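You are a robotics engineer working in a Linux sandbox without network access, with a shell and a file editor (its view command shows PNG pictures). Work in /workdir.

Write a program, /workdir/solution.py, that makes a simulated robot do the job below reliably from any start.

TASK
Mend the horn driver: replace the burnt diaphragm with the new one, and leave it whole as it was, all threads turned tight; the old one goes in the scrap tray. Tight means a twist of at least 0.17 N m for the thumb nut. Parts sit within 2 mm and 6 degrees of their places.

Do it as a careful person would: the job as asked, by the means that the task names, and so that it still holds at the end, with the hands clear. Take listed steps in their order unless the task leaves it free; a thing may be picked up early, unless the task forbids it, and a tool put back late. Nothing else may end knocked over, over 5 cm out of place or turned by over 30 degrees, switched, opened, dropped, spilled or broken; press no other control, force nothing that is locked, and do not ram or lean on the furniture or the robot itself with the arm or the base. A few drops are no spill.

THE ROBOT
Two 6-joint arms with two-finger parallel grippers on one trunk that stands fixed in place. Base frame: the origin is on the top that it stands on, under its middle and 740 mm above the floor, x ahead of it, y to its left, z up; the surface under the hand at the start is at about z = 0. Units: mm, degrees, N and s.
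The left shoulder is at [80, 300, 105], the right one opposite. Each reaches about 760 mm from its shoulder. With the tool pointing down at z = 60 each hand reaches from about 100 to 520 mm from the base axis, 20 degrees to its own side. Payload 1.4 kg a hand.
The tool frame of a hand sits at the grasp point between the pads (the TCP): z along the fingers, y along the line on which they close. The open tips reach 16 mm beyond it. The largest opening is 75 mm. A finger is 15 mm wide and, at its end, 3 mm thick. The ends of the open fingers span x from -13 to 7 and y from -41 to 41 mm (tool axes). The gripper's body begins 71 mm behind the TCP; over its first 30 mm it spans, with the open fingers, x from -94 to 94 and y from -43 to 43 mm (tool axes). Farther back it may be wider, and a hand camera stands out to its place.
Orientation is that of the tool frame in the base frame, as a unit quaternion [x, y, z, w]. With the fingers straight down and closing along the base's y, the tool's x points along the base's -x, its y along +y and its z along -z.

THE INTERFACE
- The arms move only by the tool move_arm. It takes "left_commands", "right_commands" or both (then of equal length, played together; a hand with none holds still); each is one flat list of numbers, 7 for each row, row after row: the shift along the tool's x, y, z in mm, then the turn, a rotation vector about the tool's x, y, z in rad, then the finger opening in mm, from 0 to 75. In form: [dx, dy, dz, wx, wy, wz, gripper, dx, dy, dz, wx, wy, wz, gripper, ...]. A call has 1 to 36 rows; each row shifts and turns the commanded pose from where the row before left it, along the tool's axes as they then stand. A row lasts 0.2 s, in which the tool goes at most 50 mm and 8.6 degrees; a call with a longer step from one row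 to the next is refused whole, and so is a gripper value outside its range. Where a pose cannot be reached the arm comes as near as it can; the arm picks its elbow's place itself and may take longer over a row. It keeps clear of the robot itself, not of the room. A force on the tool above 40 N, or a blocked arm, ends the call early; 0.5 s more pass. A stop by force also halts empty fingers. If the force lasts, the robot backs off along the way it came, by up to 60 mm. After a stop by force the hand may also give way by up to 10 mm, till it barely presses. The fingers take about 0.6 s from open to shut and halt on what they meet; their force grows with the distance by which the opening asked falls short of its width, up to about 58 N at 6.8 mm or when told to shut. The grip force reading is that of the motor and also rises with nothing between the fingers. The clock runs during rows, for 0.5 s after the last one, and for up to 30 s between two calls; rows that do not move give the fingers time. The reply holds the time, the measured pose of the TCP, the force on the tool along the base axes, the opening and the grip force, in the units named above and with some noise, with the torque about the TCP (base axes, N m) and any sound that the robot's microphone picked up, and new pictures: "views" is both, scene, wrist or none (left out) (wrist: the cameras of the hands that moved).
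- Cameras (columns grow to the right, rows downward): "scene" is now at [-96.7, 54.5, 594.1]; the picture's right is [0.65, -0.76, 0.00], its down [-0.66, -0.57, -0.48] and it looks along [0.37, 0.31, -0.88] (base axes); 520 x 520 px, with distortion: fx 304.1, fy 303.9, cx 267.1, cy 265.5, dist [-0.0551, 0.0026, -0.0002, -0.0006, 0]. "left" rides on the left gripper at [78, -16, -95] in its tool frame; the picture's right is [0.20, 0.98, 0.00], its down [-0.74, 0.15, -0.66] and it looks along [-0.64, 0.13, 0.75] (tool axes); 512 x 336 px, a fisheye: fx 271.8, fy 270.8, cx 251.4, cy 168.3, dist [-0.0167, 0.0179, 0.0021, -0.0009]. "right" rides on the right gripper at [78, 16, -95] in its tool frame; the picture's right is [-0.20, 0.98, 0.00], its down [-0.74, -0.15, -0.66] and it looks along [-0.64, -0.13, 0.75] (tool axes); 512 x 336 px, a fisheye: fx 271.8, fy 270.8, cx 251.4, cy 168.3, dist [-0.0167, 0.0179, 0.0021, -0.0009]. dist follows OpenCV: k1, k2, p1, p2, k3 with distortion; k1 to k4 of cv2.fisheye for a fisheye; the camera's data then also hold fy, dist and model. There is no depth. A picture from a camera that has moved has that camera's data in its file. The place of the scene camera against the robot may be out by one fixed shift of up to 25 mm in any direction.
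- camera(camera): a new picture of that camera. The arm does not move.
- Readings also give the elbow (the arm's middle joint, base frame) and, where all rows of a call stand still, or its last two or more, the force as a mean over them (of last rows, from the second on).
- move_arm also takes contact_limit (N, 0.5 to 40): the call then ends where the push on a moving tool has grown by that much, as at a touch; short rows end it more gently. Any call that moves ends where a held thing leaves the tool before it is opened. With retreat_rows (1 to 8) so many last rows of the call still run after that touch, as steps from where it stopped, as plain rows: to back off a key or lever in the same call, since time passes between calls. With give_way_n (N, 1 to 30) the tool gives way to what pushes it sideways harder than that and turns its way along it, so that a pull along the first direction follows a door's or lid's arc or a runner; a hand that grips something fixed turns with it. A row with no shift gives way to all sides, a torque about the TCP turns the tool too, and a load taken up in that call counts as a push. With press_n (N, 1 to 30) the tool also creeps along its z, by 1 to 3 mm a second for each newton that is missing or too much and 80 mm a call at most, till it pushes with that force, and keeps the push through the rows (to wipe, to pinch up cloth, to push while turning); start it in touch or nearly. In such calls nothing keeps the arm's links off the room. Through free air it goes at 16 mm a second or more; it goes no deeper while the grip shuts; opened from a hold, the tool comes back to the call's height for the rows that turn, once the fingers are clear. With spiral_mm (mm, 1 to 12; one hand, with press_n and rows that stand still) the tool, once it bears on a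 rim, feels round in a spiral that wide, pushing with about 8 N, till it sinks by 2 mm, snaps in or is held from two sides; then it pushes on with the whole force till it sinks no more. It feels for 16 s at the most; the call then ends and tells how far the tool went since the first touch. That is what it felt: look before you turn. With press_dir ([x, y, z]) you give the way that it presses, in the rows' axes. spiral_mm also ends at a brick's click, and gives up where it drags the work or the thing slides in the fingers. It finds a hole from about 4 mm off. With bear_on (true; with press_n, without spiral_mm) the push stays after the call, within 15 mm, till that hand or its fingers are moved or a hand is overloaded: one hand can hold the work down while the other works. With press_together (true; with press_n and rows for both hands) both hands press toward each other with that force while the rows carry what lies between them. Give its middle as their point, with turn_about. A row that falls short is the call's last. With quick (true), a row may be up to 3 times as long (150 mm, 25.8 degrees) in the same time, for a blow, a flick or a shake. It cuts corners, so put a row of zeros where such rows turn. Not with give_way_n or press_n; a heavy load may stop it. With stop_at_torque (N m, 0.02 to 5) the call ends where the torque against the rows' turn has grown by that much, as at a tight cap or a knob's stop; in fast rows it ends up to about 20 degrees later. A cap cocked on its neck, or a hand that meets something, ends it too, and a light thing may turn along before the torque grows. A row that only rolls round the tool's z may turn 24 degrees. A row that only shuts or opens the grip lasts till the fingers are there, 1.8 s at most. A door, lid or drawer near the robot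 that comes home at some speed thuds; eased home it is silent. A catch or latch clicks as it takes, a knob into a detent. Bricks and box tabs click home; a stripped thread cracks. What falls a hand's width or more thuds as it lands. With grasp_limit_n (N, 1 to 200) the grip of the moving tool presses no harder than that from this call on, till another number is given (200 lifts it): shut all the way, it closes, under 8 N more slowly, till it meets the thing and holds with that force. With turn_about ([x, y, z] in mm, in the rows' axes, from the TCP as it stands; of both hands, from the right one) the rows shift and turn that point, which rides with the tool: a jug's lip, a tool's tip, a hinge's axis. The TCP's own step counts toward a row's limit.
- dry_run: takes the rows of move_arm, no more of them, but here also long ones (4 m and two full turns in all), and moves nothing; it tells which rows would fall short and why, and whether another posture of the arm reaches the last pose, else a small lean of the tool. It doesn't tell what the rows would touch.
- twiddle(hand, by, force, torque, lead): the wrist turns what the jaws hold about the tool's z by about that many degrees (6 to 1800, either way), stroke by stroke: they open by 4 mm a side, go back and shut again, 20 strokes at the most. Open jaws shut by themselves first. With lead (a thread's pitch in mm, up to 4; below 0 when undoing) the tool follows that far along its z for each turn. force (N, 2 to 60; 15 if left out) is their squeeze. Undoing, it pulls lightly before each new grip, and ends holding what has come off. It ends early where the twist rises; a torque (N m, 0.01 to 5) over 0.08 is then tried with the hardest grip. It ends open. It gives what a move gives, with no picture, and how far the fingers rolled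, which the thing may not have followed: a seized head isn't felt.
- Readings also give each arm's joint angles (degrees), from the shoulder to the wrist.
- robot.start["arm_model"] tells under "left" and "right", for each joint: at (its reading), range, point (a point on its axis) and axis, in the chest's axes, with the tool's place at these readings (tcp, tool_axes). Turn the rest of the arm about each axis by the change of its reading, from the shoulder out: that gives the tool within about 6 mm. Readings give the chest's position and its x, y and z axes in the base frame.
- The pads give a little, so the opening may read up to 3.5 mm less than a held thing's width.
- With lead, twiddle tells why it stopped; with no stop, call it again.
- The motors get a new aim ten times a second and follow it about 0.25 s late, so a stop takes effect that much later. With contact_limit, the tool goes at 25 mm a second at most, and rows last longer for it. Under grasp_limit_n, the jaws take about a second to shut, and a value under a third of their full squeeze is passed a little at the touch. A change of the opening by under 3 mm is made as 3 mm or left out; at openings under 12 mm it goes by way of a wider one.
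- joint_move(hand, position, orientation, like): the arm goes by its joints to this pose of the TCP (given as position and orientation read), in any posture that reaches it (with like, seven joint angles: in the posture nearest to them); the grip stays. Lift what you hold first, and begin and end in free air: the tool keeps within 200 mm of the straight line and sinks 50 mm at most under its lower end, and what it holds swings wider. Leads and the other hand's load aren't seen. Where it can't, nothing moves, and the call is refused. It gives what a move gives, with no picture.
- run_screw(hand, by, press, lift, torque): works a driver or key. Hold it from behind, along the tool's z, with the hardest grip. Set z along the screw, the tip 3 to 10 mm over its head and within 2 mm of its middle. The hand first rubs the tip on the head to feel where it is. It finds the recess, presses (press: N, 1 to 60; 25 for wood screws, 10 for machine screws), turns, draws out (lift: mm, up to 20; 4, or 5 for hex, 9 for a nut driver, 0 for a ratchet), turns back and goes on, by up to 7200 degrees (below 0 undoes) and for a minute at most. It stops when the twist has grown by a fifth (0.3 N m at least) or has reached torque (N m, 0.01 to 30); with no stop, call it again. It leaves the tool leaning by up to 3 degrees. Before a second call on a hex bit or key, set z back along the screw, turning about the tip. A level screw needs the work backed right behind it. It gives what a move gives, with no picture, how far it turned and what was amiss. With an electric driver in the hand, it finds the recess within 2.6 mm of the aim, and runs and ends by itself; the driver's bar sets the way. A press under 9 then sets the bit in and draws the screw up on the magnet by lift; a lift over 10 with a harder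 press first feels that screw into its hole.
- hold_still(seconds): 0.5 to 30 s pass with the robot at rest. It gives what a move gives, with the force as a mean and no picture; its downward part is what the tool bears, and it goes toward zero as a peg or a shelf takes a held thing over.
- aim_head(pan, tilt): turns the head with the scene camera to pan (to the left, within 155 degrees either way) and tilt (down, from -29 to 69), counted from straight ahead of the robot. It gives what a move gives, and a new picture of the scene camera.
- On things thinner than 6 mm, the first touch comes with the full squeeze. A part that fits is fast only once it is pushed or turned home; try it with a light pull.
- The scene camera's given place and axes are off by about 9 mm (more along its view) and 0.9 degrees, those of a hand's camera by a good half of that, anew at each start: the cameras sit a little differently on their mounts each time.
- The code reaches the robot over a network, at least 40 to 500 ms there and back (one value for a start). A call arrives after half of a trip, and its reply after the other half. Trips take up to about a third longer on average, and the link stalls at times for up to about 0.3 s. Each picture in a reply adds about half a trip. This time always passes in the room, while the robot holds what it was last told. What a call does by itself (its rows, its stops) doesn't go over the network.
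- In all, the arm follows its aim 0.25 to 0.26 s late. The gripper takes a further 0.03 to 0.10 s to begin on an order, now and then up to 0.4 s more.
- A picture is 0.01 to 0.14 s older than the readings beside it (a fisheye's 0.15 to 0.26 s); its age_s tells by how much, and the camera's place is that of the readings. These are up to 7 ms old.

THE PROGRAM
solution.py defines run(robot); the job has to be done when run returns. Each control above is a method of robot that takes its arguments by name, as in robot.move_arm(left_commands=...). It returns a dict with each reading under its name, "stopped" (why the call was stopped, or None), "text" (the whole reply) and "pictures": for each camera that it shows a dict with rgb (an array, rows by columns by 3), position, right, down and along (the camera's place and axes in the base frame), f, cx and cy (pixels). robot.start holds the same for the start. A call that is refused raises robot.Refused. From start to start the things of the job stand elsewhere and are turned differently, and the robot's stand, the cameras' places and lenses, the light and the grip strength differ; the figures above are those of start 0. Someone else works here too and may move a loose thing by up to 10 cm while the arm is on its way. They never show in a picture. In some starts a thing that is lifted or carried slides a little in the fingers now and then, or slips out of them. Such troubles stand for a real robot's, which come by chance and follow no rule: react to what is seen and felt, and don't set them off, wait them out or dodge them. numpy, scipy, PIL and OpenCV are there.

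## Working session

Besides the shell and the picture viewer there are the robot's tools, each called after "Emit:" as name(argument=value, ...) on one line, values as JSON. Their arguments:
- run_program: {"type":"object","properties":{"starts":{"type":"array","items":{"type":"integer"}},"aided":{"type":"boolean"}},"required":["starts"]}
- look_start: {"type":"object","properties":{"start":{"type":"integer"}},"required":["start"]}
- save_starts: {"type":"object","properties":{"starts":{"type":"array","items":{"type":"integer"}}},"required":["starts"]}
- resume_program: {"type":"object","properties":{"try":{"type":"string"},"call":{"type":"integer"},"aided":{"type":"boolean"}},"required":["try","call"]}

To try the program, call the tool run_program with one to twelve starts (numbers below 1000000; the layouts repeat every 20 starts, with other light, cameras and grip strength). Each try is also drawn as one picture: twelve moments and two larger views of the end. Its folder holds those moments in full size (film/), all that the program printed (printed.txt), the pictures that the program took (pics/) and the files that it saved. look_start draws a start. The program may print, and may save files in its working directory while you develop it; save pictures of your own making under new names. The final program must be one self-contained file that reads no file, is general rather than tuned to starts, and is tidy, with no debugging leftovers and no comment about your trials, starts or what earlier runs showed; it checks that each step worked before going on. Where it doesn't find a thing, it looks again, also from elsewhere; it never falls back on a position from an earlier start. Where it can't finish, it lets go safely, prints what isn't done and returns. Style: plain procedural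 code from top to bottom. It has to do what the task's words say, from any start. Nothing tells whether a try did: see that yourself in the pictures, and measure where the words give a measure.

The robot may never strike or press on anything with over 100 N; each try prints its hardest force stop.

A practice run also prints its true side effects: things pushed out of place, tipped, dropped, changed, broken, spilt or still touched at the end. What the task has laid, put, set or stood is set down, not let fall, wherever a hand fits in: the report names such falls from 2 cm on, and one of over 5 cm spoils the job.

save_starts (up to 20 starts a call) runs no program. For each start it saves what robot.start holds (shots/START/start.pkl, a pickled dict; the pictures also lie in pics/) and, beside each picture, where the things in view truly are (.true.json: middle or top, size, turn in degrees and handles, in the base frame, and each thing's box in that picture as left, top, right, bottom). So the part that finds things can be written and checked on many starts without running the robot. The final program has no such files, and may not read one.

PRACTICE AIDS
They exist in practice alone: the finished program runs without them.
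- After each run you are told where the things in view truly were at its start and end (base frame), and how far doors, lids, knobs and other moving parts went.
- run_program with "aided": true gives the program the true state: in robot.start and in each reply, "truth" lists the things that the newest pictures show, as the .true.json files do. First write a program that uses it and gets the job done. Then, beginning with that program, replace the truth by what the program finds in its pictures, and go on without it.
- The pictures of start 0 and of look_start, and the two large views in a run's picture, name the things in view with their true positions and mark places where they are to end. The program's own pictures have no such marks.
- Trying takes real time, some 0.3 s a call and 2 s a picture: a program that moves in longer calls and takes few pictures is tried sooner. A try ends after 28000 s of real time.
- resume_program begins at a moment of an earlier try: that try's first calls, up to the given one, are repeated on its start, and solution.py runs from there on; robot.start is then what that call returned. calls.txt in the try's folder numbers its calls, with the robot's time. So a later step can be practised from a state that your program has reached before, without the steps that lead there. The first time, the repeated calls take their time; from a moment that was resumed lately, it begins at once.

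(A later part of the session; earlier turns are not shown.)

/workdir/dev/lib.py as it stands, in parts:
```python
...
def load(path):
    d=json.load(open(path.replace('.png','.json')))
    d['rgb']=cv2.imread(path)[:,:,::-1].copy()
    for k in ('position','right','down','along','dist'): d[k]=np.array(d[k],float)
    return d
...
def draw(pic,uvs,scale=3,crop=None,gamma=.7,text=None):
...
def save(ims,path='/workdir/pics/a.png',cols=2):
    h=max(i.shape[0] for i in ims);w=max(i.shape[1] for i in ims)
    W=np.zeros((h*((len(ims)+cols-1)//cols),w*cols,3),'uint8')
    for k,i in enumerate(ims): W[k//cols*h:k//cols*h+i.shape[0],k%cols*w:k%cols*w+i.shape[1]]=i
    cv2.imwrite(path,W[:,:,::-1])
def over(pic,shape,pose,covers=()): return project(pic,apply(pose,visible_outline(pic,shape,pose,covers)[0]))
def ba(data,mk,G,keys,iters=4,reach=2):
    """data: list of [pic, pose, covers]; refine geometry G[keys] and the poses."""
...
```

```bash
cd /workdir; cat src/a_geom.py src/b_fit.py
```

```text
import math

import cv2
import numpy as np
from scipy.spatial.transform import Rotation

# Sizes in mm. A shape is a list of upright drums (x, y, radius, bottom, top, edges), where
# edges names the outlines to look for: t = top rim, b = bottom rim, s = sides.
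BOARD_Z = 16.0
PLATE_Z = 68.0
EAR = 5.0
STUDS = [(56 * math.cos(a), 56 * math.sin(a)) for a in np.radians([180, 60, -60])]
MAGNET = [(0, 0, 70, BOARD_Z, 56, ''), (0, 0, 67.4, 56, PLATE_Z, 't')]
CAP = ([(0, 0, 27.15, 0, 21, 'bts'), (0, 0, 25, 21, 23.2, 't')]
       + [(x, y, 10.6, 0, EAR, 'bt') for x, y in STUDS])
NUT = [(0, 0, 7.1, 0, 12.6, 'bs'), (0, 0, 12, 12.6, 24.4, 'bts'), (0, 0, 10.4, 24.4, 26.2, 't')]
# A finger's outline as its camera sees it: (x, distance from the gripping face, z).
FINGER = np.array([[7.8, 20.2, -45], [7.9, 7.4, -14.5], [7.7, 2.6, 12.2], [7.7, 0, 12.7],
                   [-5.1, -0.4, 10.5], [-55.3, 2.7, -45]])
DOWN = np.diag([-1.0, 1.0, -1.0])


# ---------------------------------------------------------------- poses and cameras

def frame(place=(0, 0, 0), axes=np.eye(3)):
    pose = np.eye(4)
    pose[:3, :3], pose[:3, 3] = axes, place
    return pose


def turn(degrees):
    return Rotation.from_rotvec(degrees, degrees=True).as_matrix()


def turn_of(axes):
    return Rotation.from_matrix(axes).as_rotvec(degrees=True)


def inv(pose):
    return frame(-pose[:3, :3].T @ pose[:3, 3], pose[:3, :3].T)


def apply(pose, points):
    return np.asarray(points, float) @ pose[:3, :3].T + pose[:3, 3]


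def norm(vector):
    return float(np.linalg.norm(vector))


def lean(pose):
    """Angle between a pose's z and the vertical."""
    return math.degrees(math.acos(min(1.0, abs(pose[2, 2]))))


def camera_pose(pic):
    axes = np.array([pic['right'], pic['down'], pic['along']], float).T
    return frame(pic['position'], Rotation.from_matrix(axes).as_matrix())


def project(pic, points):
    """Pixels of points given in the camera's frame."""
    k = pic['dist']
    r = np.maximum(np.hypot(points[..., 0], points[..., 1]), 1e-9)
    if pic['model'] == 'fisheye':
        t = np.arctan2(r, points[..., 2])
        scale = t * np.polyval([k[3], k[2], k[1], k[0], 1], t * t) / r
    else:
        t = np.minimum(r / np.maximum(points[..., 2], 1e-6), 2.0)
        scale = t * np.polyval([k[4], k[1], k[0], 1], t * t) / r
    return points[..., :2] * scale[..., None] * [pic['f'], pic['fy']] + [pic['cx'], pic['cy']]


def rays(pic, pixels):
    """Unit directions of pixels in the camera's frame."""
    k = pic['dist']
    xy = (np.asarray(pixels, float) - [pic['cx'], pic['cy']]) / [pic['f'], pic['fy']]
    t = d = np.maximum(np.linalg.norm(xy, axis=-1, keepdims=True), 1e-9)
    fisheye = pic['model'] == 'fisheye'
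    for _ in range(8):
        t = d / np.polyval([k[3], k[2], k[1], k[0], 1] if fisheye else [k[4], k[1], k[0], 1], t * t)
    t = t if fisheye else np.arctan(t)
    return np.concatenate([np.sin(t) * xy / d, np.cos(t)], -1)


def on_level(pic, camera, pixels, z):
    """Where the rays of pixels meet the level z."""
    way = rays(pic, pixels) @ camera[:3, :3].T
    return camera[:3, 3] + way * (z - camera[2, 3]) / np.minimum(way[..., 2:], -1e-3)


def sample(image, pixels):
    flat = pixels.reshape(-1, pixels.shape[-2], 2).astype(np.float32)
    values = cv2.remap(image, flat, None, cv2.INTER_LINEAR, borderMode=cv2.BORDER_REPLICATE)
    return values.reshape(pixels.shape[:-1] + image.shape[2:])


def tone(pic):
    if 'tone' not in pic:
        lifted = 16 * np.sqrt(np.asarray(pic['rgb'], np.float32) + 6)
        pic['tone'] = cv2.GaussianBlur(lifted, (0, 0), 0.7)
    return pic['tone']


# ---------------------------------------------------------------- fitting outlines to pictures

def moved(shape, x, y, z):
    return [(a + x, b + y, r, low + z, high + z, edges) for a, b, r, low, high, edges in shape]


def outline(shape, eye, gap=1.5):
    """Points and tangents of a shape's rims and sides, seen from eye."""
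    points, tangents = [], []
    for x, y, r, low, high, edges in shape:
        a = np.linspace(0, 2 * np.pi, int(2 * np.pi * r / min(gap, r / 8)), endpoint=False)
        for z in [low] * ('b' in edges) + [high] * ('t' in edges):
            points.append(np.stack([x + r * np.cos(a), y + r * np.sin(a), z + 0 * a], 1))
            tangents.append(np.stack([-np.sin(a), np.cos(a), 0 * a], 1))
        away = math.hypot(eye[0] - x, eye[1] - y)
        if 's' in edges and away > 1.5 * r:
            z = np.arange(low + 1, high - 0.5, gap)
            for side in (1, -1):
                b = math.atan2(eye[1] - y, eye[0] - x) + side * math.acos(r / away)
                points.append(np.stack([x + r * math.cos(b) + 0 * z, y + r * math.sin(b) + 0 * z, z], 1))
                tangents.append(np.tile([0.0, 0.0, 1.0], (len(z), 1)))
    return np.vstack(points), np.vstack(tangents)


def behind_drums(points, eye, shape, grow):
    way = eye - points
    a = np.maximum(way[:, 0] ** 2 + way[:, 1] ** 2, 1e-9)
    rise = np.where(np.abs(way[:, 2]) < 1e-6, 1e-6, way[:, 2])
    hidden = np.zeros(len(points), bool)
    for x, y, r, low, high, _ in shape:
        u, v = points[:, 0] - x, points[:, 1] - y
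        b = u * way[:, 0] + v * way[:, 1]
        root = np.sqrt(np.maximum(b * b - a * (u * u + v * v - (r + grow) ** 2), 0))
        t0, t1 = (low - points[:, 2]) / rise, (high + grow - points[:, 2]) / rise
        enter = np.maximum(np.maximum((-b - root) / a, np.minimum(t0, t1)), 0)
        hidden |= np.minimum(np.minimum((root - b) / a, np.maximum(t0, t1)), 1) > enter
    return hidden


def behind_fingers(points, eye, width):
    """Which points (tool frame) the fingers or the gripper's body hide from the hand's camera."""
    sides = [(1, 0, 0, 9.5), (0, -1, 0, 1.0), (-1, 0, 0.73, 15.5)]
    pieces = (sides + [(0, 0, 1, 15), (0, 1, 0.18, 6.3)], sides + [(0, 0, 1, -12), (0, 1, 0.43, 3.5)])
    hidden = (eye[0] - points[:, 0]) > 2.6 * (points[:, 2] - eye[2])
    for side in (1, -1):
        start, end = (p * [1, side, 1] - [0, width / 2, 0] for p in (points, eye))
        for piece in np.array(pieces):
            room = piece[:, 3] - start @ piece[:, :3].T
            speed = (end - start) @ piece[:, :3].T
            t = room / np.where(np.abs(speed) < 1e-9, 1e-9, speed)
            enter = np.where(speed < 0, t, 0).max(1)
            hidden |= np.where(speed >= 0, t, 1).min(1) > np.maximum(enter, 0)
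    return hidden


def in_sight(pic, points):
    """Which points (camera frame) lie in the picture and are not hidden by the hand."""
    pixels = project(pic, points)
    rows, columns = pic['rgb'].shape[:2]
    seen = (pixels > 3).all(-1) & (pixels < [columns - 4, rows - 4]).all(-1)
    if 'mount' in pic:
        seen &= ~behind_fingers(apply(pic['mount'], points), pic['mount'][:3, 3], pic['width'])
    return seen


def visible_outline(pic, shape, pose, covers=()):
    """The visible part of the outline of a shape at pose (camera frame); covers stand before it."""
    eye = inv(pose)[:3, 3]
    points, tangents = outline(shape, eye)
    seen = in_sight(pic, apply(pose, points)) & ~behind_drums(points, eye, shape, -0.3)
    for cover, where in covers:
        seen &= ~behind_drums(apply(inv(where) @ pose, points), inv(where)[:3, 3], cover, 1.5)
    return points[seen], tangents[seen]


def pixels_and_normals(pic, pose, points, tangents):
    pixels = project(pic, apply(pose, points))
    along = project(pic, apply(pose, points + 0.1 * tangents)) - pixels
    along /= np.maximum(np.linalg.norm(along, axis=1, keepdims=True), 1e-9)
    return pixels, along[:, ::-1] * [1, -1]


def nearest_edges(pic, pixels, normals, reach, brighter=False):
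    """Offset along each normal to the best edge within reach, and that edge's strength."""
    steps = np.arange(-reach - 1, reach + 1.01, 0.5)
    line = pixels[:, None] + steps[:, None] * normals[:, None]
    along = normals[:, None, ::-1] * [1, -1]
    profile = sum(sample(tone(pic), line + k * along) for k in (-1, 0, 1)) / 3
    change = profile[:, 2:] - profile[:, :-2]
    slope = np.maximum(change.mean(2), 0) if brighter else np.linalg.norm(change, axis=2)
    steps, middle = steps[2:-2], slope[:, 1:-1]
    peak = (middle >= slope[:, 2:]) & (middle > slope[:, :-2])
    merit = peak * (middle if brighter else np.sqrt(middle)) * np.exp(-0.5 * (steps / (0.8 * reach)) ** 2)
    best, each = merit.argmax(1), np.arange(len(pixels))
    a, b, c = (slope[each, best + k] for k in range(3))
    offset = steps[best] + 0.25 * np.clip((a - c) / np.minimum(a - 2 * b + c, -1e-6), -2, 2)
    return offset, np.where(merit.max(1) > 0, b, 0)


def nudged(pose, step, pivot):
    """Pose shifted by step[:3] and turned by step[3:] about pivot, in its own axes."""
    axes = turn(step[3:])
    return pose @ frame(pivot + step[:3] - axes @ pivot, axes)


def align(sights, guess, slack, pivot, reaches, start=None, brighter=False):
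    """Fit a pose to edges. sights(pose) lists (picture, points, tangents); slack is how far, in mm
    and degrees, the pose is expected to be from guess. Gives the pose and the share of points on edges."""
    pose, pivot, share = guess if start is None else start, np.asarray(pivot, float), 0.0
    stiffness = 1 / np.asarray(slack, float) ** 2
    for reach in reaches:
        found = []
        for pic, points, tangents in sights(pose):
            if len(points) >= 8:
                pixels, normals = pixels_and_normals(pic, pose, points, tangents)
                offset, strength = nearest_edges(pic, pixels, normals, reach, brighter)
                found.append((pic, points, pixels + offset[:, None] * normals, normals, strength))
        if not found:
            return pose, 0.0
        strength = np.concatenate([item[4] for item in found])

        def misses(trial):
            return np.concatenate([((project(pic, apply(trial, points)) - goal) * normals).sum(1)
                                   for pic, points, goal, normals, _ in found])

        slopes = np.stack([(misses(nudged(pose, 0.01 * e, pivot)) - misses(pose)) / 0.01 for e in np.eye(6)], 1)
        relative = inv(guess) @ pose
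        drift = np.r_[apply(relative, pivot) - pivot, turn_of(relative[:3, :3])]
        miss, step = misses(pose), np.zeros(6)
        for scale in reach * np.array([1, 0.5, 0.3, 0.25, 0.25]):
            weight = 0.3 * np.clip(strength / 12, 0, 1) ** 2 / (1 + ((miss + slopes @ step) / scale) ** 2)
            step = -np.linalg.solve(slopes.T @ (weight[:, None] * slopes) + np.diag(stiffness),
                                    slopes.T @ (weight * miss) + stiffness * drift)
        pose = nudged(pose, step, pivot)
        share = float(np.mean((np.abs(miss + slopes @ step) < 0.9) & (strength > 5)))
    return pose, share


def edge_maps(pic):
    """How clear an edge is at each pixel, for twelve directions."""
    if 'edges' not in pic:
        gx, gy = cv2.Sobel(tone(pic), -1, 1, 0) / 8, cv2.Sobel(tone(pic), -1, 0, 1) / 8
        slopes = [np.linalg.norm(gx * math.cos(a) + gy * math.sin(a), axis=2) for a in np.arange(12) * np.pi / 12]
        pic['edges'] = [cv2.GaussianBlur(np.clip(slopes[k] - slopes[k - 6], 0, 8), (0, 0), 1.3) for k in range(12)]
    return pic['edges']


def best_shifts(pic, pixels, normals, reach, count):
    """The shifts in the picture that lay an outline best on edges."""
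    maps = [np.pad(m, reach) for m in edge_maps(pic)]
    kinds = np.round(np.arctan2(normals[:, 1], normals[:, 0]) * 12 / np.pi).astype(int) % 12
    size = 2 * reach + 1
    merit = sum(maps[k][v:v + size, u:u + size] for (u, v), k in zip(np.round(pixels).astype(int), kinds))
    shifts = []
    for _ in range(count):
        v, u = np.unravel_index(merit.argmax(), merit.shape)
        shifts.append(np.array([u, v]) - reach)
        merit[max(v - 5, 0):v + 6, max(u - 5, 0):u + 7] = -1
    return shifts


def fit(pic, shape, guess, slack, search=0, covers=(), pivot=(0, 0, 0)):
    """Pose (camera frame) of a shape near guess and how well it fits, 0 to 1; search is in pixels."""
    def sights(pose):
        return [(pic, *visible_outline(pic, shape, pose, covers))]

    _, points, tangents = sights(guess)[0]
    if len(points) < 20:
        return guess, 0.0
    starts = [guess]
    if search:
        pixels, normals = pixels_and_normals(pic, guess, points, tangents)
        middle = apply(guess, points).mean(0)
        for shift in best_shifts(pic, pixels, normals, search, 3):
            way = rays(pic, project(pic, middle) + shift)
            starts.append(frame(way * norm(middle) - middle) @ guess)
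    fits = [align(sights, guess, slack, pivot, (7, 5, 4, 3, 3, 2, 2, 2), start) for start in starts]
    return max(fits, key=lambda result: result[1])


def finger_outline(width):
    points, tangents = [], []
    for side in (1, -1):
        corners = FINGER * [1, side, 1] + [0, side * width / 2, 0]
        for a, b, count in zip(corners, corners[1:], (14, 14, 2, 6, 24)):
            points.append(a + (np.arange(count)[:, None] + 0.5) / count * (b - a))
            tangents.append(np.tile(side * (a - b) / norm(b - a), (count, 1)))
    return np.vstack(points), np.vstack(tangents)


def fit_mount(pics, nominal):
    """The camera's true pose on its hand, from the dark fingers in its pictures."""
    def sights(_):
        return [(pic, *finger_outline(pic['width'])) for pic in pics]

    fits = [align(sights, inv(nominal), [4, 4, 4, 0.3, 0.3, 0.3], nominal[:3, 3], (16, 12, 8, 5, 3, 2, 2),
                  inv(nominal) @ frame(shift), True) for shift in ([0, 0, 0], [5, 0, 4], [-5, 0, -4])]
    pose, share = max(fits, key=lambda result: result[1])
    return inv(pose), share
```

```bash
cd /workdir; cat src/c_arm.py dev/e2.py dev/dbg.py dev/build.sh dev/show.py dev/lib.py
```

```text
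# ---------------------------------------------------------------- one arm
# An arm is a dict. Its true pose is the read one plus an error that is learnt from its camera:
# steady offsets of the joints and of the room, and a rest that holds until the next picture.

def new_arm(robot, name):
    side = 1 if name == 'left' else -1
    axes = np.array([[0.2031 * side, 0.9791, 0], [-0.7383, 0.1532 * side, -0.6569], [-0.6432, 0.1334 * side, 0.754]])
    mount = frame([78, -16 * side, -95.5], Rotation.from_matrix(axes.T).as_matrix())
    spread = np.array([1.5, 1, 1, 1, 2, 2, 4, 15, 15, 3, 4.0])
    return {'robot': robot, 'name': name, 'reply': robot.start, 'grip': 75.0, 'nominal': mount, 'mount': mount,
            'model': {key: np.array(value, float) for key, value in robot.start['arm_model'][name].items()},
            'chest': frame(robot.start['chest position'], np.array(robot.start['chest axes'], float).T),
            'offsets': np.zeros(11), 'doubt': np.diag(spread ** 2), 'rest': np.zeros(6), 'held': None}


def reading(arm, what):
    return np.array(arm['reply'][arm['name'] + '_' + what], float)


def read_pose(arm):
    return frame(reading(arm, 'position'), Rotation.from_quat(reading(arm, 'orientation')).as_matrix())


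def chain(arm, angles):
    """The tool's pose at these joint angles, and how a degree of each joint shifts and turns it."""
    model, link, joints = arm['model'], arm['chest'], []
    for point, axis, change in zip(model['point'], model['axis'], angles - model['at']):
        joints.append((apply(link, point), link[:3, :3] @ axis))
        axes = turn(axis * change)
        link = link @ frame(point - axes @ point, axes)
    pose = link @ frame(model['tcp'], model['tool_axes'].T)
    points, axes = np.array(joints).transpose(1, 0, 2)
    return pose, np.c_[np.radians(np.cross(axes, pose[:3, 3] - points)), axes].T


def difference(pose, goal):
    return np.r_[goal[:3, 3] - pose[:3, 3], turn_of(goal[:3, :3] @ pose[:3, :3].T)]


def displaced(pose, by):
    return frame(pose[:3, 3] + by[:3], turn(by[3:]) @ pose[:3, :3])


def joints_for(arm, goal, angles):
    for _ in range(12):
        pose, slopes = chain(arm, angles)
        step = np.linalg.solve(slopes.T @ slopes + 1e-3 * np.eye(7), slopes.T @ difference(pose, goal))
        angles = angles + step / max(1.0, np.abs(step).max() / 25)
        if np.abs(step).max() < 0.3:
            break
    return angles


def error_slopes(arm, angles):
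    pose, slopes = chain(arm, angles)
    return np.c_[slopes, np.eye(6)[:, :3], np.r_[np.radians(np.cross([0, 0, 1], pose[:3, 3])), 0, 0, 1]]


def error_at(arm, angles):
    return error_slopes(arm, angles) @ arm['offsets'] + arm['rest']


def tool(arm):
    return displaced(read_pose(arm), error_at(arm, reading(arm, 'joint angles')))


def camera(arm):
    return tool(arm) @ arm['mount']


def learn(arm, true):
    """Take in a measured true pose of the tool."""
    slopes, doubt = error_slopes(arm, reading(arm, 'joint angles')), arm['doubt']
    error = difference(read_pose(arm), true)
    gain = doubt @ slopes.T @ np.linalg.inv(slopes @ doubt @ slopes.T + np.diag([4, 4, 4, 0.5, 0.5, 0.8]))
    arm['offsets'] = arm['offsets'] + gain @ (error - slopes @ arm['offsets'])
    arm['doubt'] = doubt - gain @ slopes @ doubt
    arm['rest'] = error - slopes @ arm['offsets']


def upright(place, yaw):
    return frame(place, turn([0, 0, yaw]) @ DOWN)


def yaw_of(pose):
    return math.degrees(math.atan2(-pose[0, 1], pose[1, 1]))


def heading(arm, place):
    """The yaw at which the wrist is in the middle of its range over this place."""
    way = np.asarray(place)[:2] - apply(arm['chest'], arm['model']['point'][0])[:2]
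    return math.degrees(math.atan2(way[1], way[0]))


def line(start, goal, step=25.0, angle=7.0):
    by = difference(start, goal)
    count = max(1, math.ceil(max(norm(by[:3]) / step, norm(by[3:]) / angle)))
    return [displaced(start, by * k / count) for k in range(1, count + 1)]


def rows_along(arm, poses, grips=None):
    """Rows that take the tool from where it is through these true poses."""
    last, angles, rows = read_pose(arm), reading(arm, 'joint angles'), []
    for pose, grip in zip(poses, grips or [arm['grip']] * len(poses)):
        angles = joints_for(arm, displaced(pose, -error_at(arm, angles)), angles)
        aim = displaced(pose, -error_at(arm, angles))
        step, last = inv(last) @ aim, aim
        rows.append([*step[:3, 3], *np.radians(turn_of(step[:3, :3])), grip])
    return rows


def still(arm, count):
    return [[0, 0, 0, 0, 0, 0, arm['grip']]] * count


def play(arm, rows, **options):
    for first in range(0, len(rows), 36):
        flat = [float(value) for row in rows[first:first + 36] for value in row]
        arm['reply'] = arm['robot'].move_arm(**{arm['name'] + '_commands': flat}, **options)
        if arm['reply']['stopped']:
            break
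    return arm['reply']['stopped']


def gap(pose, goal):
    by = difference(pose, goal)
    return norm(by[:3]), norm(by[3:])


def move(arm, goal, within=3.0, step=25.0, tries=6):
    """Go to goal, and make up for the soft joints until the readings are within so many mm of it."""
    for _ in range(tries):
        if play(arm, rows_along(arm, line(tool(arm), goal, step))):
            return False
        distance, angle = gap(tool(arm), goal)
        if distance <= within and angle <= max(within, 1.5):
            return True
    return False


def set_grip(arm, opening, **options):
    arm['grip'] = float(opening)
    play(arm, still(arm, 2), **options)
    return float(reading(arm, 'width'))


def picture(arm):
    play(arm, still(arm, 1), views='wrist')
    return dict(arm['reply']['pictures'][arm['name']], mount=arm['mount'], width=float(reading(arm, 'width')))


def calibrate(arm):
    """Find where the camera sits against the fingers."""
    pics = []
    for opening in (75, 45):
        set_grip(arm, opening)
        pics.append(picture(arm))
    mount, share = fit_mount(pics, arm['nominal'])
    if share > 0.6:
        arm['mount'] = mount
    return share > 0.6


def nuts(k): return sum((moved(NUT,x,y,73) for x,y in STUDS[k:]),[])
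def look(arm,D,shape,search=0,covers=()):
    pic=picture(arm)
    pose,q=fit(pic,shape,inv(camera(arm))@D,[8,8,8,3,3,3] if search>20 else [3,3,3,1,1,1],search,covers,pivot=(0,0,80))
    if q>.45: learn(arm,D@inv(pose)@inv(arm['mount']))
    say('look',tool(arm)[:3,3]-D[:3,3],turn_of(tool(arm)[:3,:3]@DOWN@turn([0,0,-yaw_of(tool(arm))])),yaw_of(tool(arm)),q,'rest',arm['rest'])
    return pic
def arc(s,z0,z1,a0,a1):
    n=math.ceil(abs(a1-a0)/23.5)
    return [upright([s[0],s[1],z0+(z1-z0)*k/n],a0+(a1-a0)*k/n) for k in range(1,n+1)]
def run(robot):
    T={t['name']:t for t in robot.start['truth']}
    c=np.array(T['horn driver magnet']['centre']);c[2]=0;D=frame(c)
    arm=new_arm(robot,'left');y=heading(arm,c)
    move(arm,upright([385,295,145],0),8);move(arm,upright(c+[-15,0,140],y),5)
    say(calibrate(arm),arm['mount'][:3,3])
    look(arm,D,MAGNET+moved(CAP,0,0,68)+nuts(0),45)
    for k in range(3):
        full=MAGNET+moved(CAP,0,0,68)+nuts(k);rest=MAGNET+moved(CAP,0,0,68)+nuts(k+1)
        s=c+[*STUDS[k],0];y=heading(arm,s);arm['grip']=37.
        move(arm,upright(s+[0,0,126],y),5)
        move(arm,upright(s+[0,0,124],y-105),3);look(arm,D,full,15)
        h=0
        for i in range(11):
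            if gap(tool(arm),upright(s+[0,0,100+h],y-105))[0]>2: move(arm,upright(s+[0,0,100+h],y-105),2,tries=3)
            g=19. if i==0 else 21.
            go=arc(s,100+h,100+h+.58,y-105,y+105);h+=.58;back=arc(s,100+h,100+h,y+105,y-105)
            if i<10:
                r=rows_along(arm,go+back,[g]*len(go)+[37]*len(back))
                play(arm,[[0]*6+[g]]+r[:len(go)]+[[0]*6+[g]]+[[0]*6+[37]]+r[len(go):],quick=True)
                say('back',tool(arm)[:3,3]-s)
            else:
                arm['grip']=g;play(arm,still(arm,1)+rows_along(arm,go),quick=True)
        play(arm,[[0,0,-7,0,0,0,21]]*2)
        pic=look(arm,D,rest,12,[(NUT,inv(arm['mount'])@frame([0,0,27],DOWN))])
        move(arm,upright(s+[0,0,135],y),4)
        p=c+[112,50*(k-1),0];y=heading(arm,p)
        move(arm,upright(p+[0,0,132],y),6)
        move(arm,upright(p+[0,0,52],y),2)
        pic=picture(arm);P,q=fit(pic,NUT,inv(arm['mount'])@frame([0,0,27],DOWN),[3,.5,3,3,3,.01],10,pivot=(0,0,20));say('held',(arm['mount']@P)[:3,3],lean(arm['mount']@P))
        for j in range(5): play(arm,[[0,0,3,0,0,0,21]]);say('z',tool(arm)[2,3])
        set_grip(arm,40);picture(arm)
        move(arm,upright(p+[0,0,128],y),6)
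    y=heading(arm,c);arm['grip']=75.
    move(arm,upright(c+[0,0,122],0),3);look(arm,D,MAGNET+moved(CAP,0,0,68),15)
    move(arm,upright(c+[0,0,92],0),1.5);look(arm,D,MAGNET+moved(CAP,0,0,68),15)
    set_grip(arm,51);look(arm,D,MAGNET+moved(CAP,0,0,68),15)
    play(arm,[[0,0,-5,0,0,0,51]]*4);look(arm,D,MAGNET,15)
    move(arm,upright(c+[0,0,122],0),3);look(arm,D,MAGNET,15)
    p=c+[75,-140,0]
    move(arm,upright(p+[0,0,122],0),6);move(arm,upright(p+[0,0,50],0),2);look(arm,D,MAGNET,0)
    for j in range(5): play(arm,[[0,0,3,0,0,0,51]]);say('z',tool(arm)[2,3])
    set_grip(arm,75);picture(arm)
    move(arm,upright(p+[0,0,122],0),6)
    for z,a,d in ((135,0,[-15,0]),(110,50,[0,0]),(100,-60,[0,0]),(100,0,[-50,0]),(100,0,[45,0])):
        move(arm,upright(c+[*d,z],a),4);look(arm,D,MAGNET,15)

# ======== DEBUG APPENDIX ========
import os as _os, pickle as _pickle, time as _time, traceback as _tb
_LOG=open('log.txt','w'); _N=[0]; _PICS={}; _SEEN=set(); _T0=_time.time()
def say(*a):
    _LOG.write('[%d] '%_N[0]+' '.join(str(np.round(x,2).tolist()) if isinstance(x,(np.ndarray,float,np.floating)) else str(x) for x in a)+'\n'); _LOG.flush()
class _Rob:
    def __init__(s,r): s._r=r; s.start=r.start; s.Refused=r.Refused; s.truth={}
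    def __getattr__(s,n):
        f=getattr(s._r,n)
        def g(*a,**k):
            r=f(*a,**k)
            if n!='dry_run': _N[0]+=1
            h='right' if 'right_commands' in k or k.get('hand')=='right' else 'left'
            o={a:b for a,b in k.items() if 'commands' not in a}
            if n=='dry_run': return r
            extra=[l for l in r['text'].split('\n') if not l.startswith(('left_','right_','chest','head','time_s','left joints','right joints'))]
            c=np.array(k.get(h+'_commands',[0]*7)).reshape(-1,7)
            h=k.get('camera',h) if k.get('camera')!='scene' else h
            say('  .',n[:4],h[0],len(c),np.round(c[:,:3].sum(0),1),o or '','t',r.get('time_s'),r.get(h+'_position'),'F',r.get(h+'_wrist_force'),'M',r.get(h+'_wrist_torque'),'w',r.get(h+'_width'),r.get(h+'_finger_force'),'j',(r.get(h+'_joint angles') or [0]*7)[4::2],r['stopped'] or '',' | '.join(extra)[:600])
            for p in r.get('pictures',{}).values(): p['call']=_N[0]
            if r.get('truth'):
                s.truth=r['truth']
                now={'%s %d,%d,%d t%s y%d'%(t['name'][:7],*t['centre'],t.get('tilt'),t.get('yaw')) for t in r['truth'] if any(w in t['name'] for w in ('nut','cap','diaph'))}
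                if now-_SEEN: say('  truth',sorted(now-_SEEN))
                _SEEN.clear(); _SEEN.update(now)
            return r
        return g
_fit=fit
def fit(pic,shape,guess,slack,search=0,covers=(),pivot=(0,0,0)):
    pose,q=_fit(pic,shape,guess,slack,search,covers,pivot)
    _PICS.setdefault(pic.get('call',0),[{k:v for k,v in pic.items() if k not in('tone','edges')},[]])[1].append((shape,guess,pose,q,list(covers),slack,search,pivot))
    d=inv(guess)@pose
    say('  fit n=%d'%len(shape),'q',q,'d',apply(d,pivot)-pivot,turn_of(d[:3,:3]))
    return pose,q
_run=run
def run(robot):
    try: _run(_Rob(robot))
    except Exception: print(_tb.format_exc()[-900:]); say(_tb.format_exc())
    finally:
        say('real time',_time.time()-_T0); _pickle.dump(_PICS,open('fits.pkl','wb'))
#!/bin/bash
# usage: build.sh main.py [clean]
cd /workdir
if [ "$2" = clean ]; then cat src/[a-x]_*.py $1 > solution.py; else cat src/[a-x]_*.py $1 dev/dbg.py > solution.py; fi
python3 -m py_compile solution.py
exec(open('/workdir/dev/lib.py').read())
# show.py run call,call,... [scale] [crop] [cols]
a=sys.argv[1:];F=pickle.load(open(f'/workdir/runs/{a[0]}/fits.pkl','rb'))
calls=[int(c) for c in a[1].split(',')] if a[1]!='all' else sorted(F)
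sc=float(a[2]) if len(a)>2 else 1.5
crop=[int(v) for v in a[3].split(',')] if len(a)>3 and a[3]!='-' else None
ims=[]
for c in calls:
    c=min(F,key=lambda k:abs(k-c));pic,fits=F[c]
    cols=[(0,255,0),(255,255,0),(0,255,255),(255,0,255),(255,128,0)]
    ims.append(draw(pic,[(over(pic,f[0],f[2],f[4]),cols[i%5]) for i,f in enumerate(fits)] if not os.environ.get('RAW') else [],sc,crop,text='%d: '%c+' '.join('%.2f'%f[3] for f in fits)))
save(ims,cols=int(a[4]) if len(a)>4 else 2)
import glob,pickle,json,sys,os
for f in sorted(glob.glob('/workdir/src/[a-x]_*.py')): exec(open(f).read())
def load(path):
    d=json.load(open(path.replace('.png','.json')))
    d['rgb']=cv2.imread(path)[:,:,::-1].copy()
    for k in ('position','right','down','along','dist'): d[k]=np.array(d[k],float)
    return d
def nominal(hand):
    s=1 if hand=='left' else -1
    R=np.array([[s*.2031,.9791,0],[-.7383,s*.1532,-.6569],[-.6432,s*.1334,.754]]).T
    return frame([78,-16*s,-95.5],Rotation.from_matrix(R).as_matrix())
def draw(pic,uvs,scale=3,crop=None,gamma=.7,text=None):
    im=(255*(pic['rgb']/255.)**gamma).astype('uint8')
    im=cv2.resize(im,None,fx=scale,fy=scale,interpolation=cv2.INTER_CUBIC)
    for uv,col in uvs:
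        for u,v in np.asarray(uv).reshape(-1,2):
            if abs(u)<2000 and abs(v)<2000: cv2.circle(im,(int(((u+.5)*scale-.5)*8),int(((v+.5)*scale-.5)*8)),6,col,-1,cv2.LINE_AA,3)
    if crop: im=np.ascontiguousarray(im[int(crop[1]*scale):int(crop[3]*scale),int(crop[0]*scale):int(crop[2]*scale)])
    if text: cv2.putText(im,text,(4,14),0,.5,(255,255,0),1,cv2.LINE_AA)
    return im
def save(ims,path='/workdir/pics/a.png',cols=2):
    h=max(i.shape[0] for i in ims);w=max(i.shape[1] for i in ims)
    W=np.zeros((h*((len(ims)+cols-1)//cols),w*cols,3),'uint8')
    for k,i in enumerate(ims): W[k//cols*h:k//cols*h+i.shape[0],k%cols*w:k%cols*w+i.shape[1]]=i
    cv2.imwrite(path,W[:,:,::-1])
def over(pic,shape,pose,covers=()): return project(pic,apply(pose,visible_outline(pic,shape,pose,covers)[0]))
def ba(data,mk,G,keys,iters=4,reach=2):
    """data: list of [pic, pose, covers]; refine geometry G[keys] and the poses."""
    from scipy.optimize import least_squares
    for it in range(iters):
        ms=[]
        for pic,pose,covers in data:
            sh=mk(G);eye=inv(pose)[:3,3];P,Tn=outline(sh,eye)
            ok=in_sight(pic,apply(pose,P))&~behind_drums(P,eye,sh,-.3)
            for cover,where in covers: ok&=~behind_drums(apply(inv(where)@pose,P),inv(where)[:3,3],cover,1.5)
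            # numeric derivative of points by geometry, through drum ids
            ids=np.concatenate([[k]*len(outline([d],eye)[0]) for k,d in enumerate(sh) if d[5].strip('s') or (d[5] and math.hypot(eye[0]-d[0],eye[1]-d[1])>1.5*d[2])])
            P,Tn,ids=P[ok],Tn[ok],ids[ok];uv,n=pixels_and_normals(pic,pose,P,Tn);off,st=nearest_edges(pic,uv,n,reach)
            D=np.array([d[:5] for d in sh],float)[ids];u=(P[:,:2]-D[:,:2])/D[:,2:3];t=(P[:,2]-D[:,3])/(D[:,4]-D[:,3])
            ms.append((ids,u,t,uv+off[:,None]*n,n,np.clip(st/12,0,1)))
        def f(x):
            g=dict(G);g.update(zip(keys,x));A=np.array([d[:5] for d in mk(g)],float);out=[]
            for i,(d,(ids,u,t,q,n,w)) in enumerate(zip(data,ms)):
                D=A[ids];P=np.c_[D[:,:2]+u*D[:,2:3],D[:,3]+t*(D[:,4]-D[:,3])]
                out.append(w*((project(d[0],apply(nudged(d[1],x[len(keys)+6*i:][:6],np.zeros(3)),P))-q)*n).sum(1))
            return np.r_[np.concatenate(out),.05*x[len(keys):]]
        s=least_squares(f,np.r_[[G[k] for k in keys],np.zeros(6*len(data))],loss='cauchy',f_scale=.4,max_nfev=12)
        G.update(zip(keys,s.x));print({k:round(float(G[k]),2) for k in keys},round(np.median(np.abs(s.fun)),3))
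        for i,d in enumerate(data): d[1]=nudged(d[1],s.x[len(keys)+6*i:][:6],np.zeros(3))
```

```bash
cd /workdir; RAW=1 python3 dev/show.py 008_start4 138,141,144,149 3 130,0,400,210; tail -30 runs/008_start4/log.txt | cut -c1-220
```

```text
[131] z 40.53
[132]   . move l 2 [0.0, 0.0, 0.0]  t 294.7 [357.8, 168.3, 39.1] F [1.1, -0.7, 2.2] M [0.01, 0.01, 0.02] w 75.0 0.0 j [62.1, 16.7]  
[133]   . move l 1 [0.0, 0.0, 0.0] {'views': 'wrist'} t 295.5 [357.7, 168.4, 39.0] F [0.2, 0.1, -0.4] M [0.01, 0.04, 0.01] w 75.0 0.1 j [62.1, 16.7]  
[134]   . move l 4 [-2.1, 0.2, -83.7]  t 297.0 [359.5, 167.6, 108.3] F [-1.5, 0.3, -1.6] M [-0.01, -0.03, 0.0] w 75.0 0.1 j [79.2, 16.6]  
[135]   . move l 1 [-0.8, -0.4, -14.4]  t 297.9 [362.5, 166.6, 121.9] F [-1.7, 1.0, -0.7] M [-0.03, -0.06, -0.06] w 75.0 0.1 j [80.9, 17.1]  
[136]   . move l 7 [104.2, 130.6, -9.6]  t 299.9 [275.0, 305.3, 141.7] F [2.4, 0.0, 0.3] M [-0.02, -0.06, 0.0] w 75.0 0.1 j [78.8, -4.8]  
[137]   . move l 1 [4.5, -0.1, 5.8]  t 300.7 [269.1, 305.9, 137.1] F [2.0, -0.5, 1.4] M [0.01, 0.0, 0.05] w 75.0 0.0 j [78.9, -5.2]  
[138]   . move l 1 [0.0, 0.0, 0.0] {'views': 'wrist'} t 301.6 [268.8, 305.9, 137.0] F [1.4, -1.5, 0.8] M [0.03, 0.0, 0.01] w 75.0 0.1 j [78.9, -5.2]  
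[138]   fit n=2 q 0.99 d [-2.71, 1.43, 0.41] [-0.22, -0.04, -0.0]
[138] look [-13.99, -1.42, 135.78] [-0.01, -0.07, 0.0] 0.03 0.99 rest [1.95, -0.56, 0.24, 0.34, 0.29, -0.33]
[139]   . move l 8 [-9.8, -3.8, 26.2]  t 304.0 [274.9, 304.3, 110.0] F [1.2, -0.7, -0.1] M [0.02, 0.04, 0.0] w 75.0 0.0 j [73.5, 36.3]  
[140]   . move l 1 [-3.9, -2.3, -0.7]  t 304.8 [276.3, 305.4, 110.0] F [-0.1, 0.4, -0.3] M [0.0, 0.02, -0.04] w 75.0 0.2 j [73.3, 36.9]  
[141]   . move l 1 [0.0, 0.0, 0.0] {'views': 'wrist'} t 305.6 [276.3, 305.6, 110.0] F [-0.8, 1.0, -0.6] M [-0.01, 0.02, -0.02] w 75.0 0.1 j [73.3, 36.9]  
[141]   fit n=2 q 0.94 d [1.49, -1.06, -0.04] [0.43, -0.04, 0.0]
[141] look [-4.51, 1.52, 109.44] [-0.55, 0.33, -0.0] 50.23 0.94 rest [0.44, 0.67, 0.24, -0.08, 0.33, -0.3]
[142]   . move l 16 [-12.3, 0.0, 8.4]  t 309.6 [292.3, 305.1, 100.6] F [2.3, 0.3, 0.9] M [-0.01, 0.04, 0.0] w 75.0 0.1 j [70.6, -55.5]  
[143]   . move l 1 [1.4, -4.2, -0.7]  t 310.5 [289.2, 303.5, 101.3] F [1.6, 0.8, 0.7] M [0.0, -0.03, 0.01] w 75.0 0.0 j [70.5, -56.2]  
[144]   . move l 1 [0.0, 0.0, 0.0] {'views': 'wrist'} t 311.3 [289.1, 303.5, 101.2] F [1.6, 0.3, 0.7] M [-0.01, 0.02, -0.01] w 75.0 0.0 j [70.5, -56.2]  
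[144]   fit n=2 q 0.97 d [0.43, 1.58, 0.17] [-0.42, 0.09, -0.0]
[144] look [0.72, -2.71, 99.68] [0.27, -0.45, 0.0] -60.06 0.97 rest [-0.03, -0.98, 0.03, 0.32, 0.21, -0.29]
[145]   . move l 9 [43.7, -29.1, 0.6]  t 313.9 [236.0, 309.5, 101.9] F [1.6, 0.0, 1.1] M [0.03, -0.06, -0.04] w 75.0 0.1 j [71.7, -7.0]  
[146]   . move l 1 [0.0, 0.0, 0.0] {'views': 'wrist'} t 314.7 [235.9, 309.6, 101.9] F [1.0, 0.0, 1.3] M [0.03, 0.01, -0.04] w 75.0 0.0 j [71.7, -7.1]  
[146]   fit n=2 q 0.69 d [-1.69, -0.69, -0.43] [-0.18, -0.23, 0.0]
[146] look [-47.16, 2.26, 101.18] [0.52, -0.02, -0.0] -1.46 0.69 rest [1.63, -0.35, 0.61, 0.49, 0.41, -0.27]
[147]   . move l 4 [-91.8, 6.9, -0.3]  t 316.3 [321.4, 309.4, 100.5] F [-2.0, 0.3, -0.6] M [0.03, 0.0, -0.02] w 75.0 0.0 j [71.3, -5.4]  
[148]   . move l 1 [-6.7, -2.2, -0.5]  t 317.2 [328.3, 307.4, 100.2] F [-2.0, -0.5, 0.3] M [-0.01, -0.02, -0.01] w 75.0 0.0 j [71.3, -5.2]  
[149]   . move l 1 [0.0, 0.0, 0.0] {'views': 'wrist'} t 318.0 [328.5, 307.4, 100.2] F [-1.7, 0.2, -1.0] M [0.03, -0.04, 0.02] w 75.0 0.1 j [71.3, -5.2]  
[149]   fit n=2 q 0.98 d [0.11, -0.01, 0.64] [-0.02, 0.1, 0.0]
[149] look [45.44, 0.74, 98.74] [0.19, 0.02, 0.0] 0.38 0.98 rest [1.4, -0.28, 0.04, 0.47, 0.29, -0.26]
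[149] real time 420.85
```

View /workdir/pics/a.png

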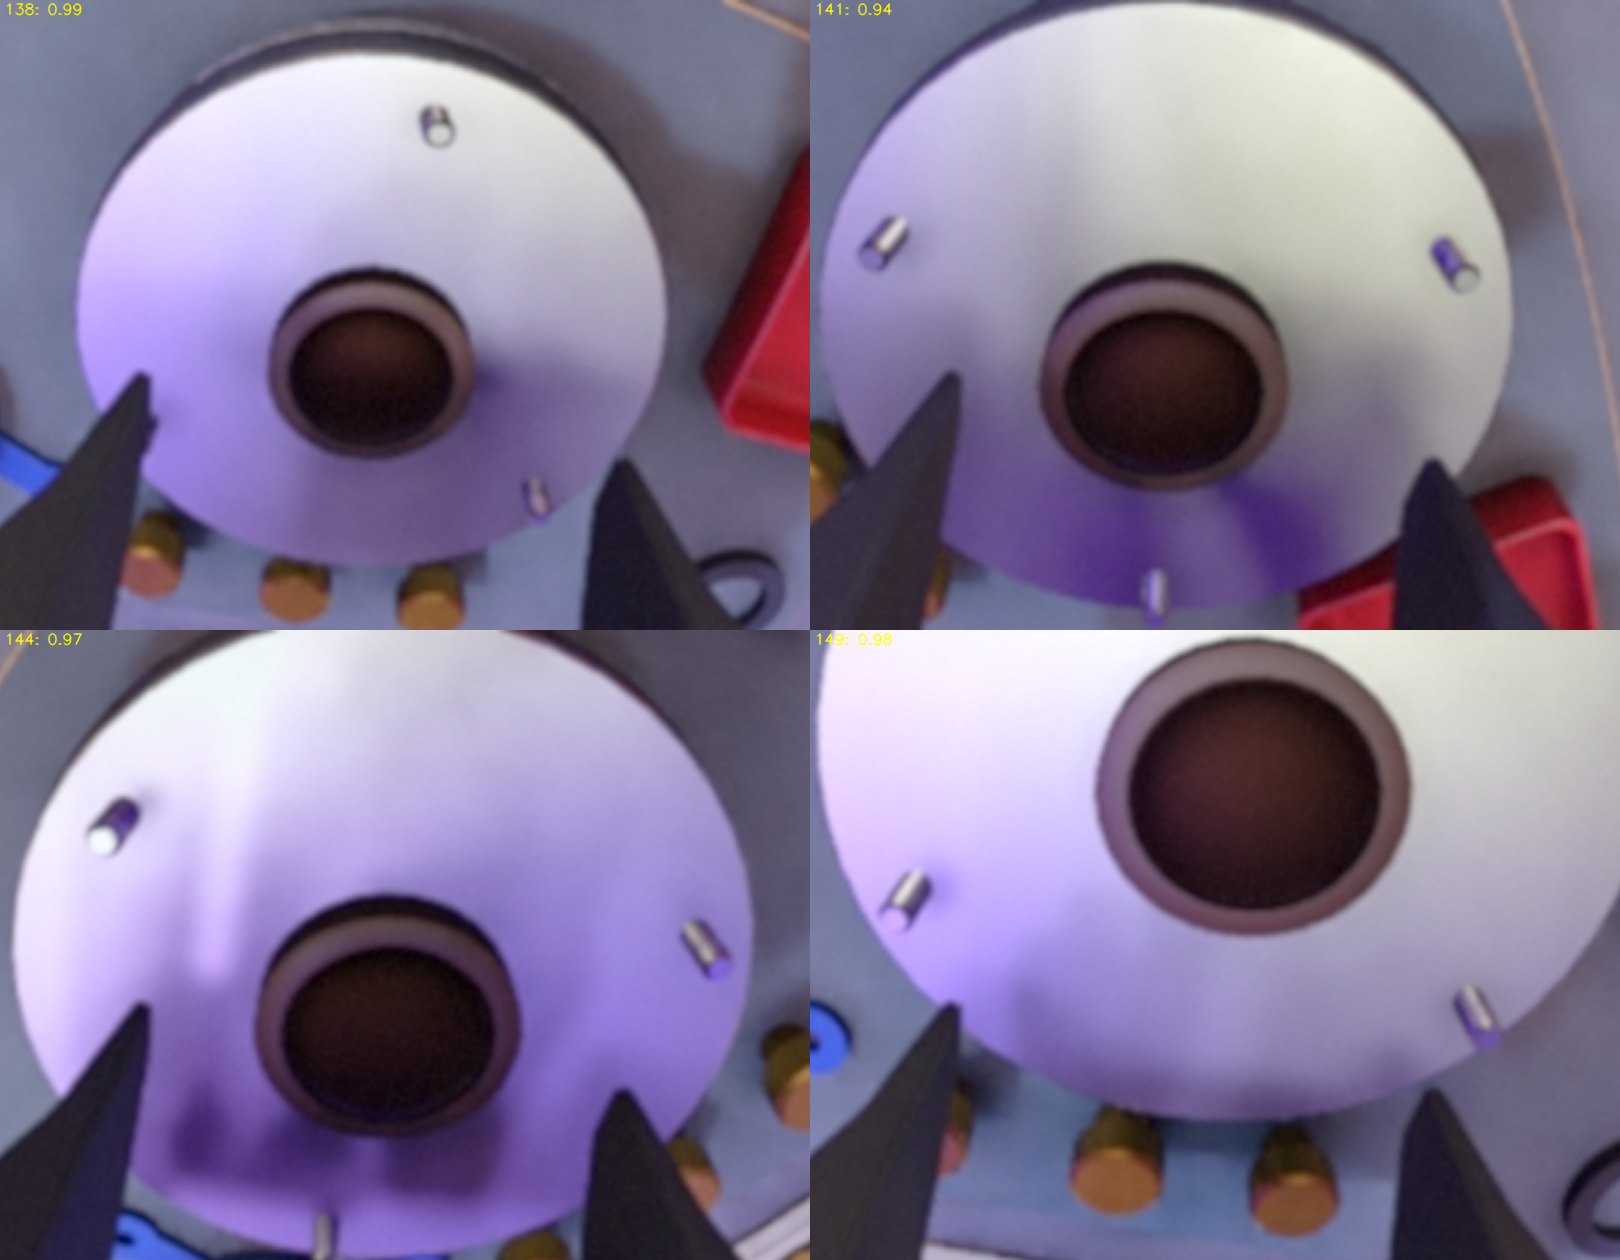

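```bash
cd /workdir; cat > dev/t6.py <<'E'
exec(open('/workdir/dev/lib.py').read())
F=pickle.load(open('/workdir/runs/008_start4/fits.pkl','rb'))
data=[[F[c][0],F[c][1][0][2],[]] for c in (138,141,144,146,149)]
def mk(G):
    return [(0,0,70,16,56,''),(0,0,67.4,56,68,'t')]+[(G['R']*math.cos(a),G['R']*math.sin(a),G['rs'],68,G['hs'],'bts') for a in np.radians([180,60,-60])]+[(G['x'],G['y'],G['r1'],G['z0'],G['z1'],'bts'),(G['x'],G['y'],G['r2'],G['z1']-1,G['z2'],'t')]
G=dict(R=56,rs=2.5,hs=81,x=0,y=0,r1=22.5,z0=68,z1=77,r2=17.5,z2=78)
ba(data,mk,G,list(G),iters=3,reach=4)
ba(data,mk,G,list(G),iters=3,reach=2)
save([draw(p,[(over(p,mk(G),P),(0,255,0))],4,(150,20,350,190)) for p,P,_ in data[:4]])
E
python3 dev/t6.py
```

```text
{'R': 56.07, 'rs': 2.44, 'hs': 81.08, 'x': 0.08, 'y': -0.04, 'r1': 22.33, 'z0': 69.43, 'z1': 77.38, 'r2': 17.55, 'z2': 78.55} 0.243
{'R': 56.11, 'rs': 2.44, 'hs': 81.06, 'x': 0.02, 'y': -0.03, 'r1': 22.33, 'z0': 69.5, 'z1': 77.43, 'r2': 17.55, 'z2': 78.6} 0.244
{'R': 56.11, 'rs': 2.41, 'hs': 81.05, 'x': 0.01, 'y': -0.03, 'r1': 22.33, 'z0': 69.52, 'z1': 77.46, 'r2': 17.54, 'z2': 78.64} 0.236
{'R': 56.07, 'rs': 2.4, 'hs': 81.12, 'x': 0.05, 'y': -0.02, 'r1': 22.32, 'z0': 69.5, 'z1': 77.5, 'r2': 17.54, 'z2': 78.65} 0.226
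{'R': 56.01, 'rs': 2.38, 'hs': 81.18, 'x': 0.1, 'y': -0.03, 'r1': 22.32, 'z0': 69.5, 'z1': 77.49, 'r2': 17.54, 'z2': 78.65} 0.221
{'R': 56.0, 'rs': 2.37, 'hs': 81.17, 'x': 0.1, 'y': -0.03, 'r1': 22.32, 'z0': 69.49, 'z1': 77.48, 'r2': 17.54, 'z2': 78.64} 0.225
```

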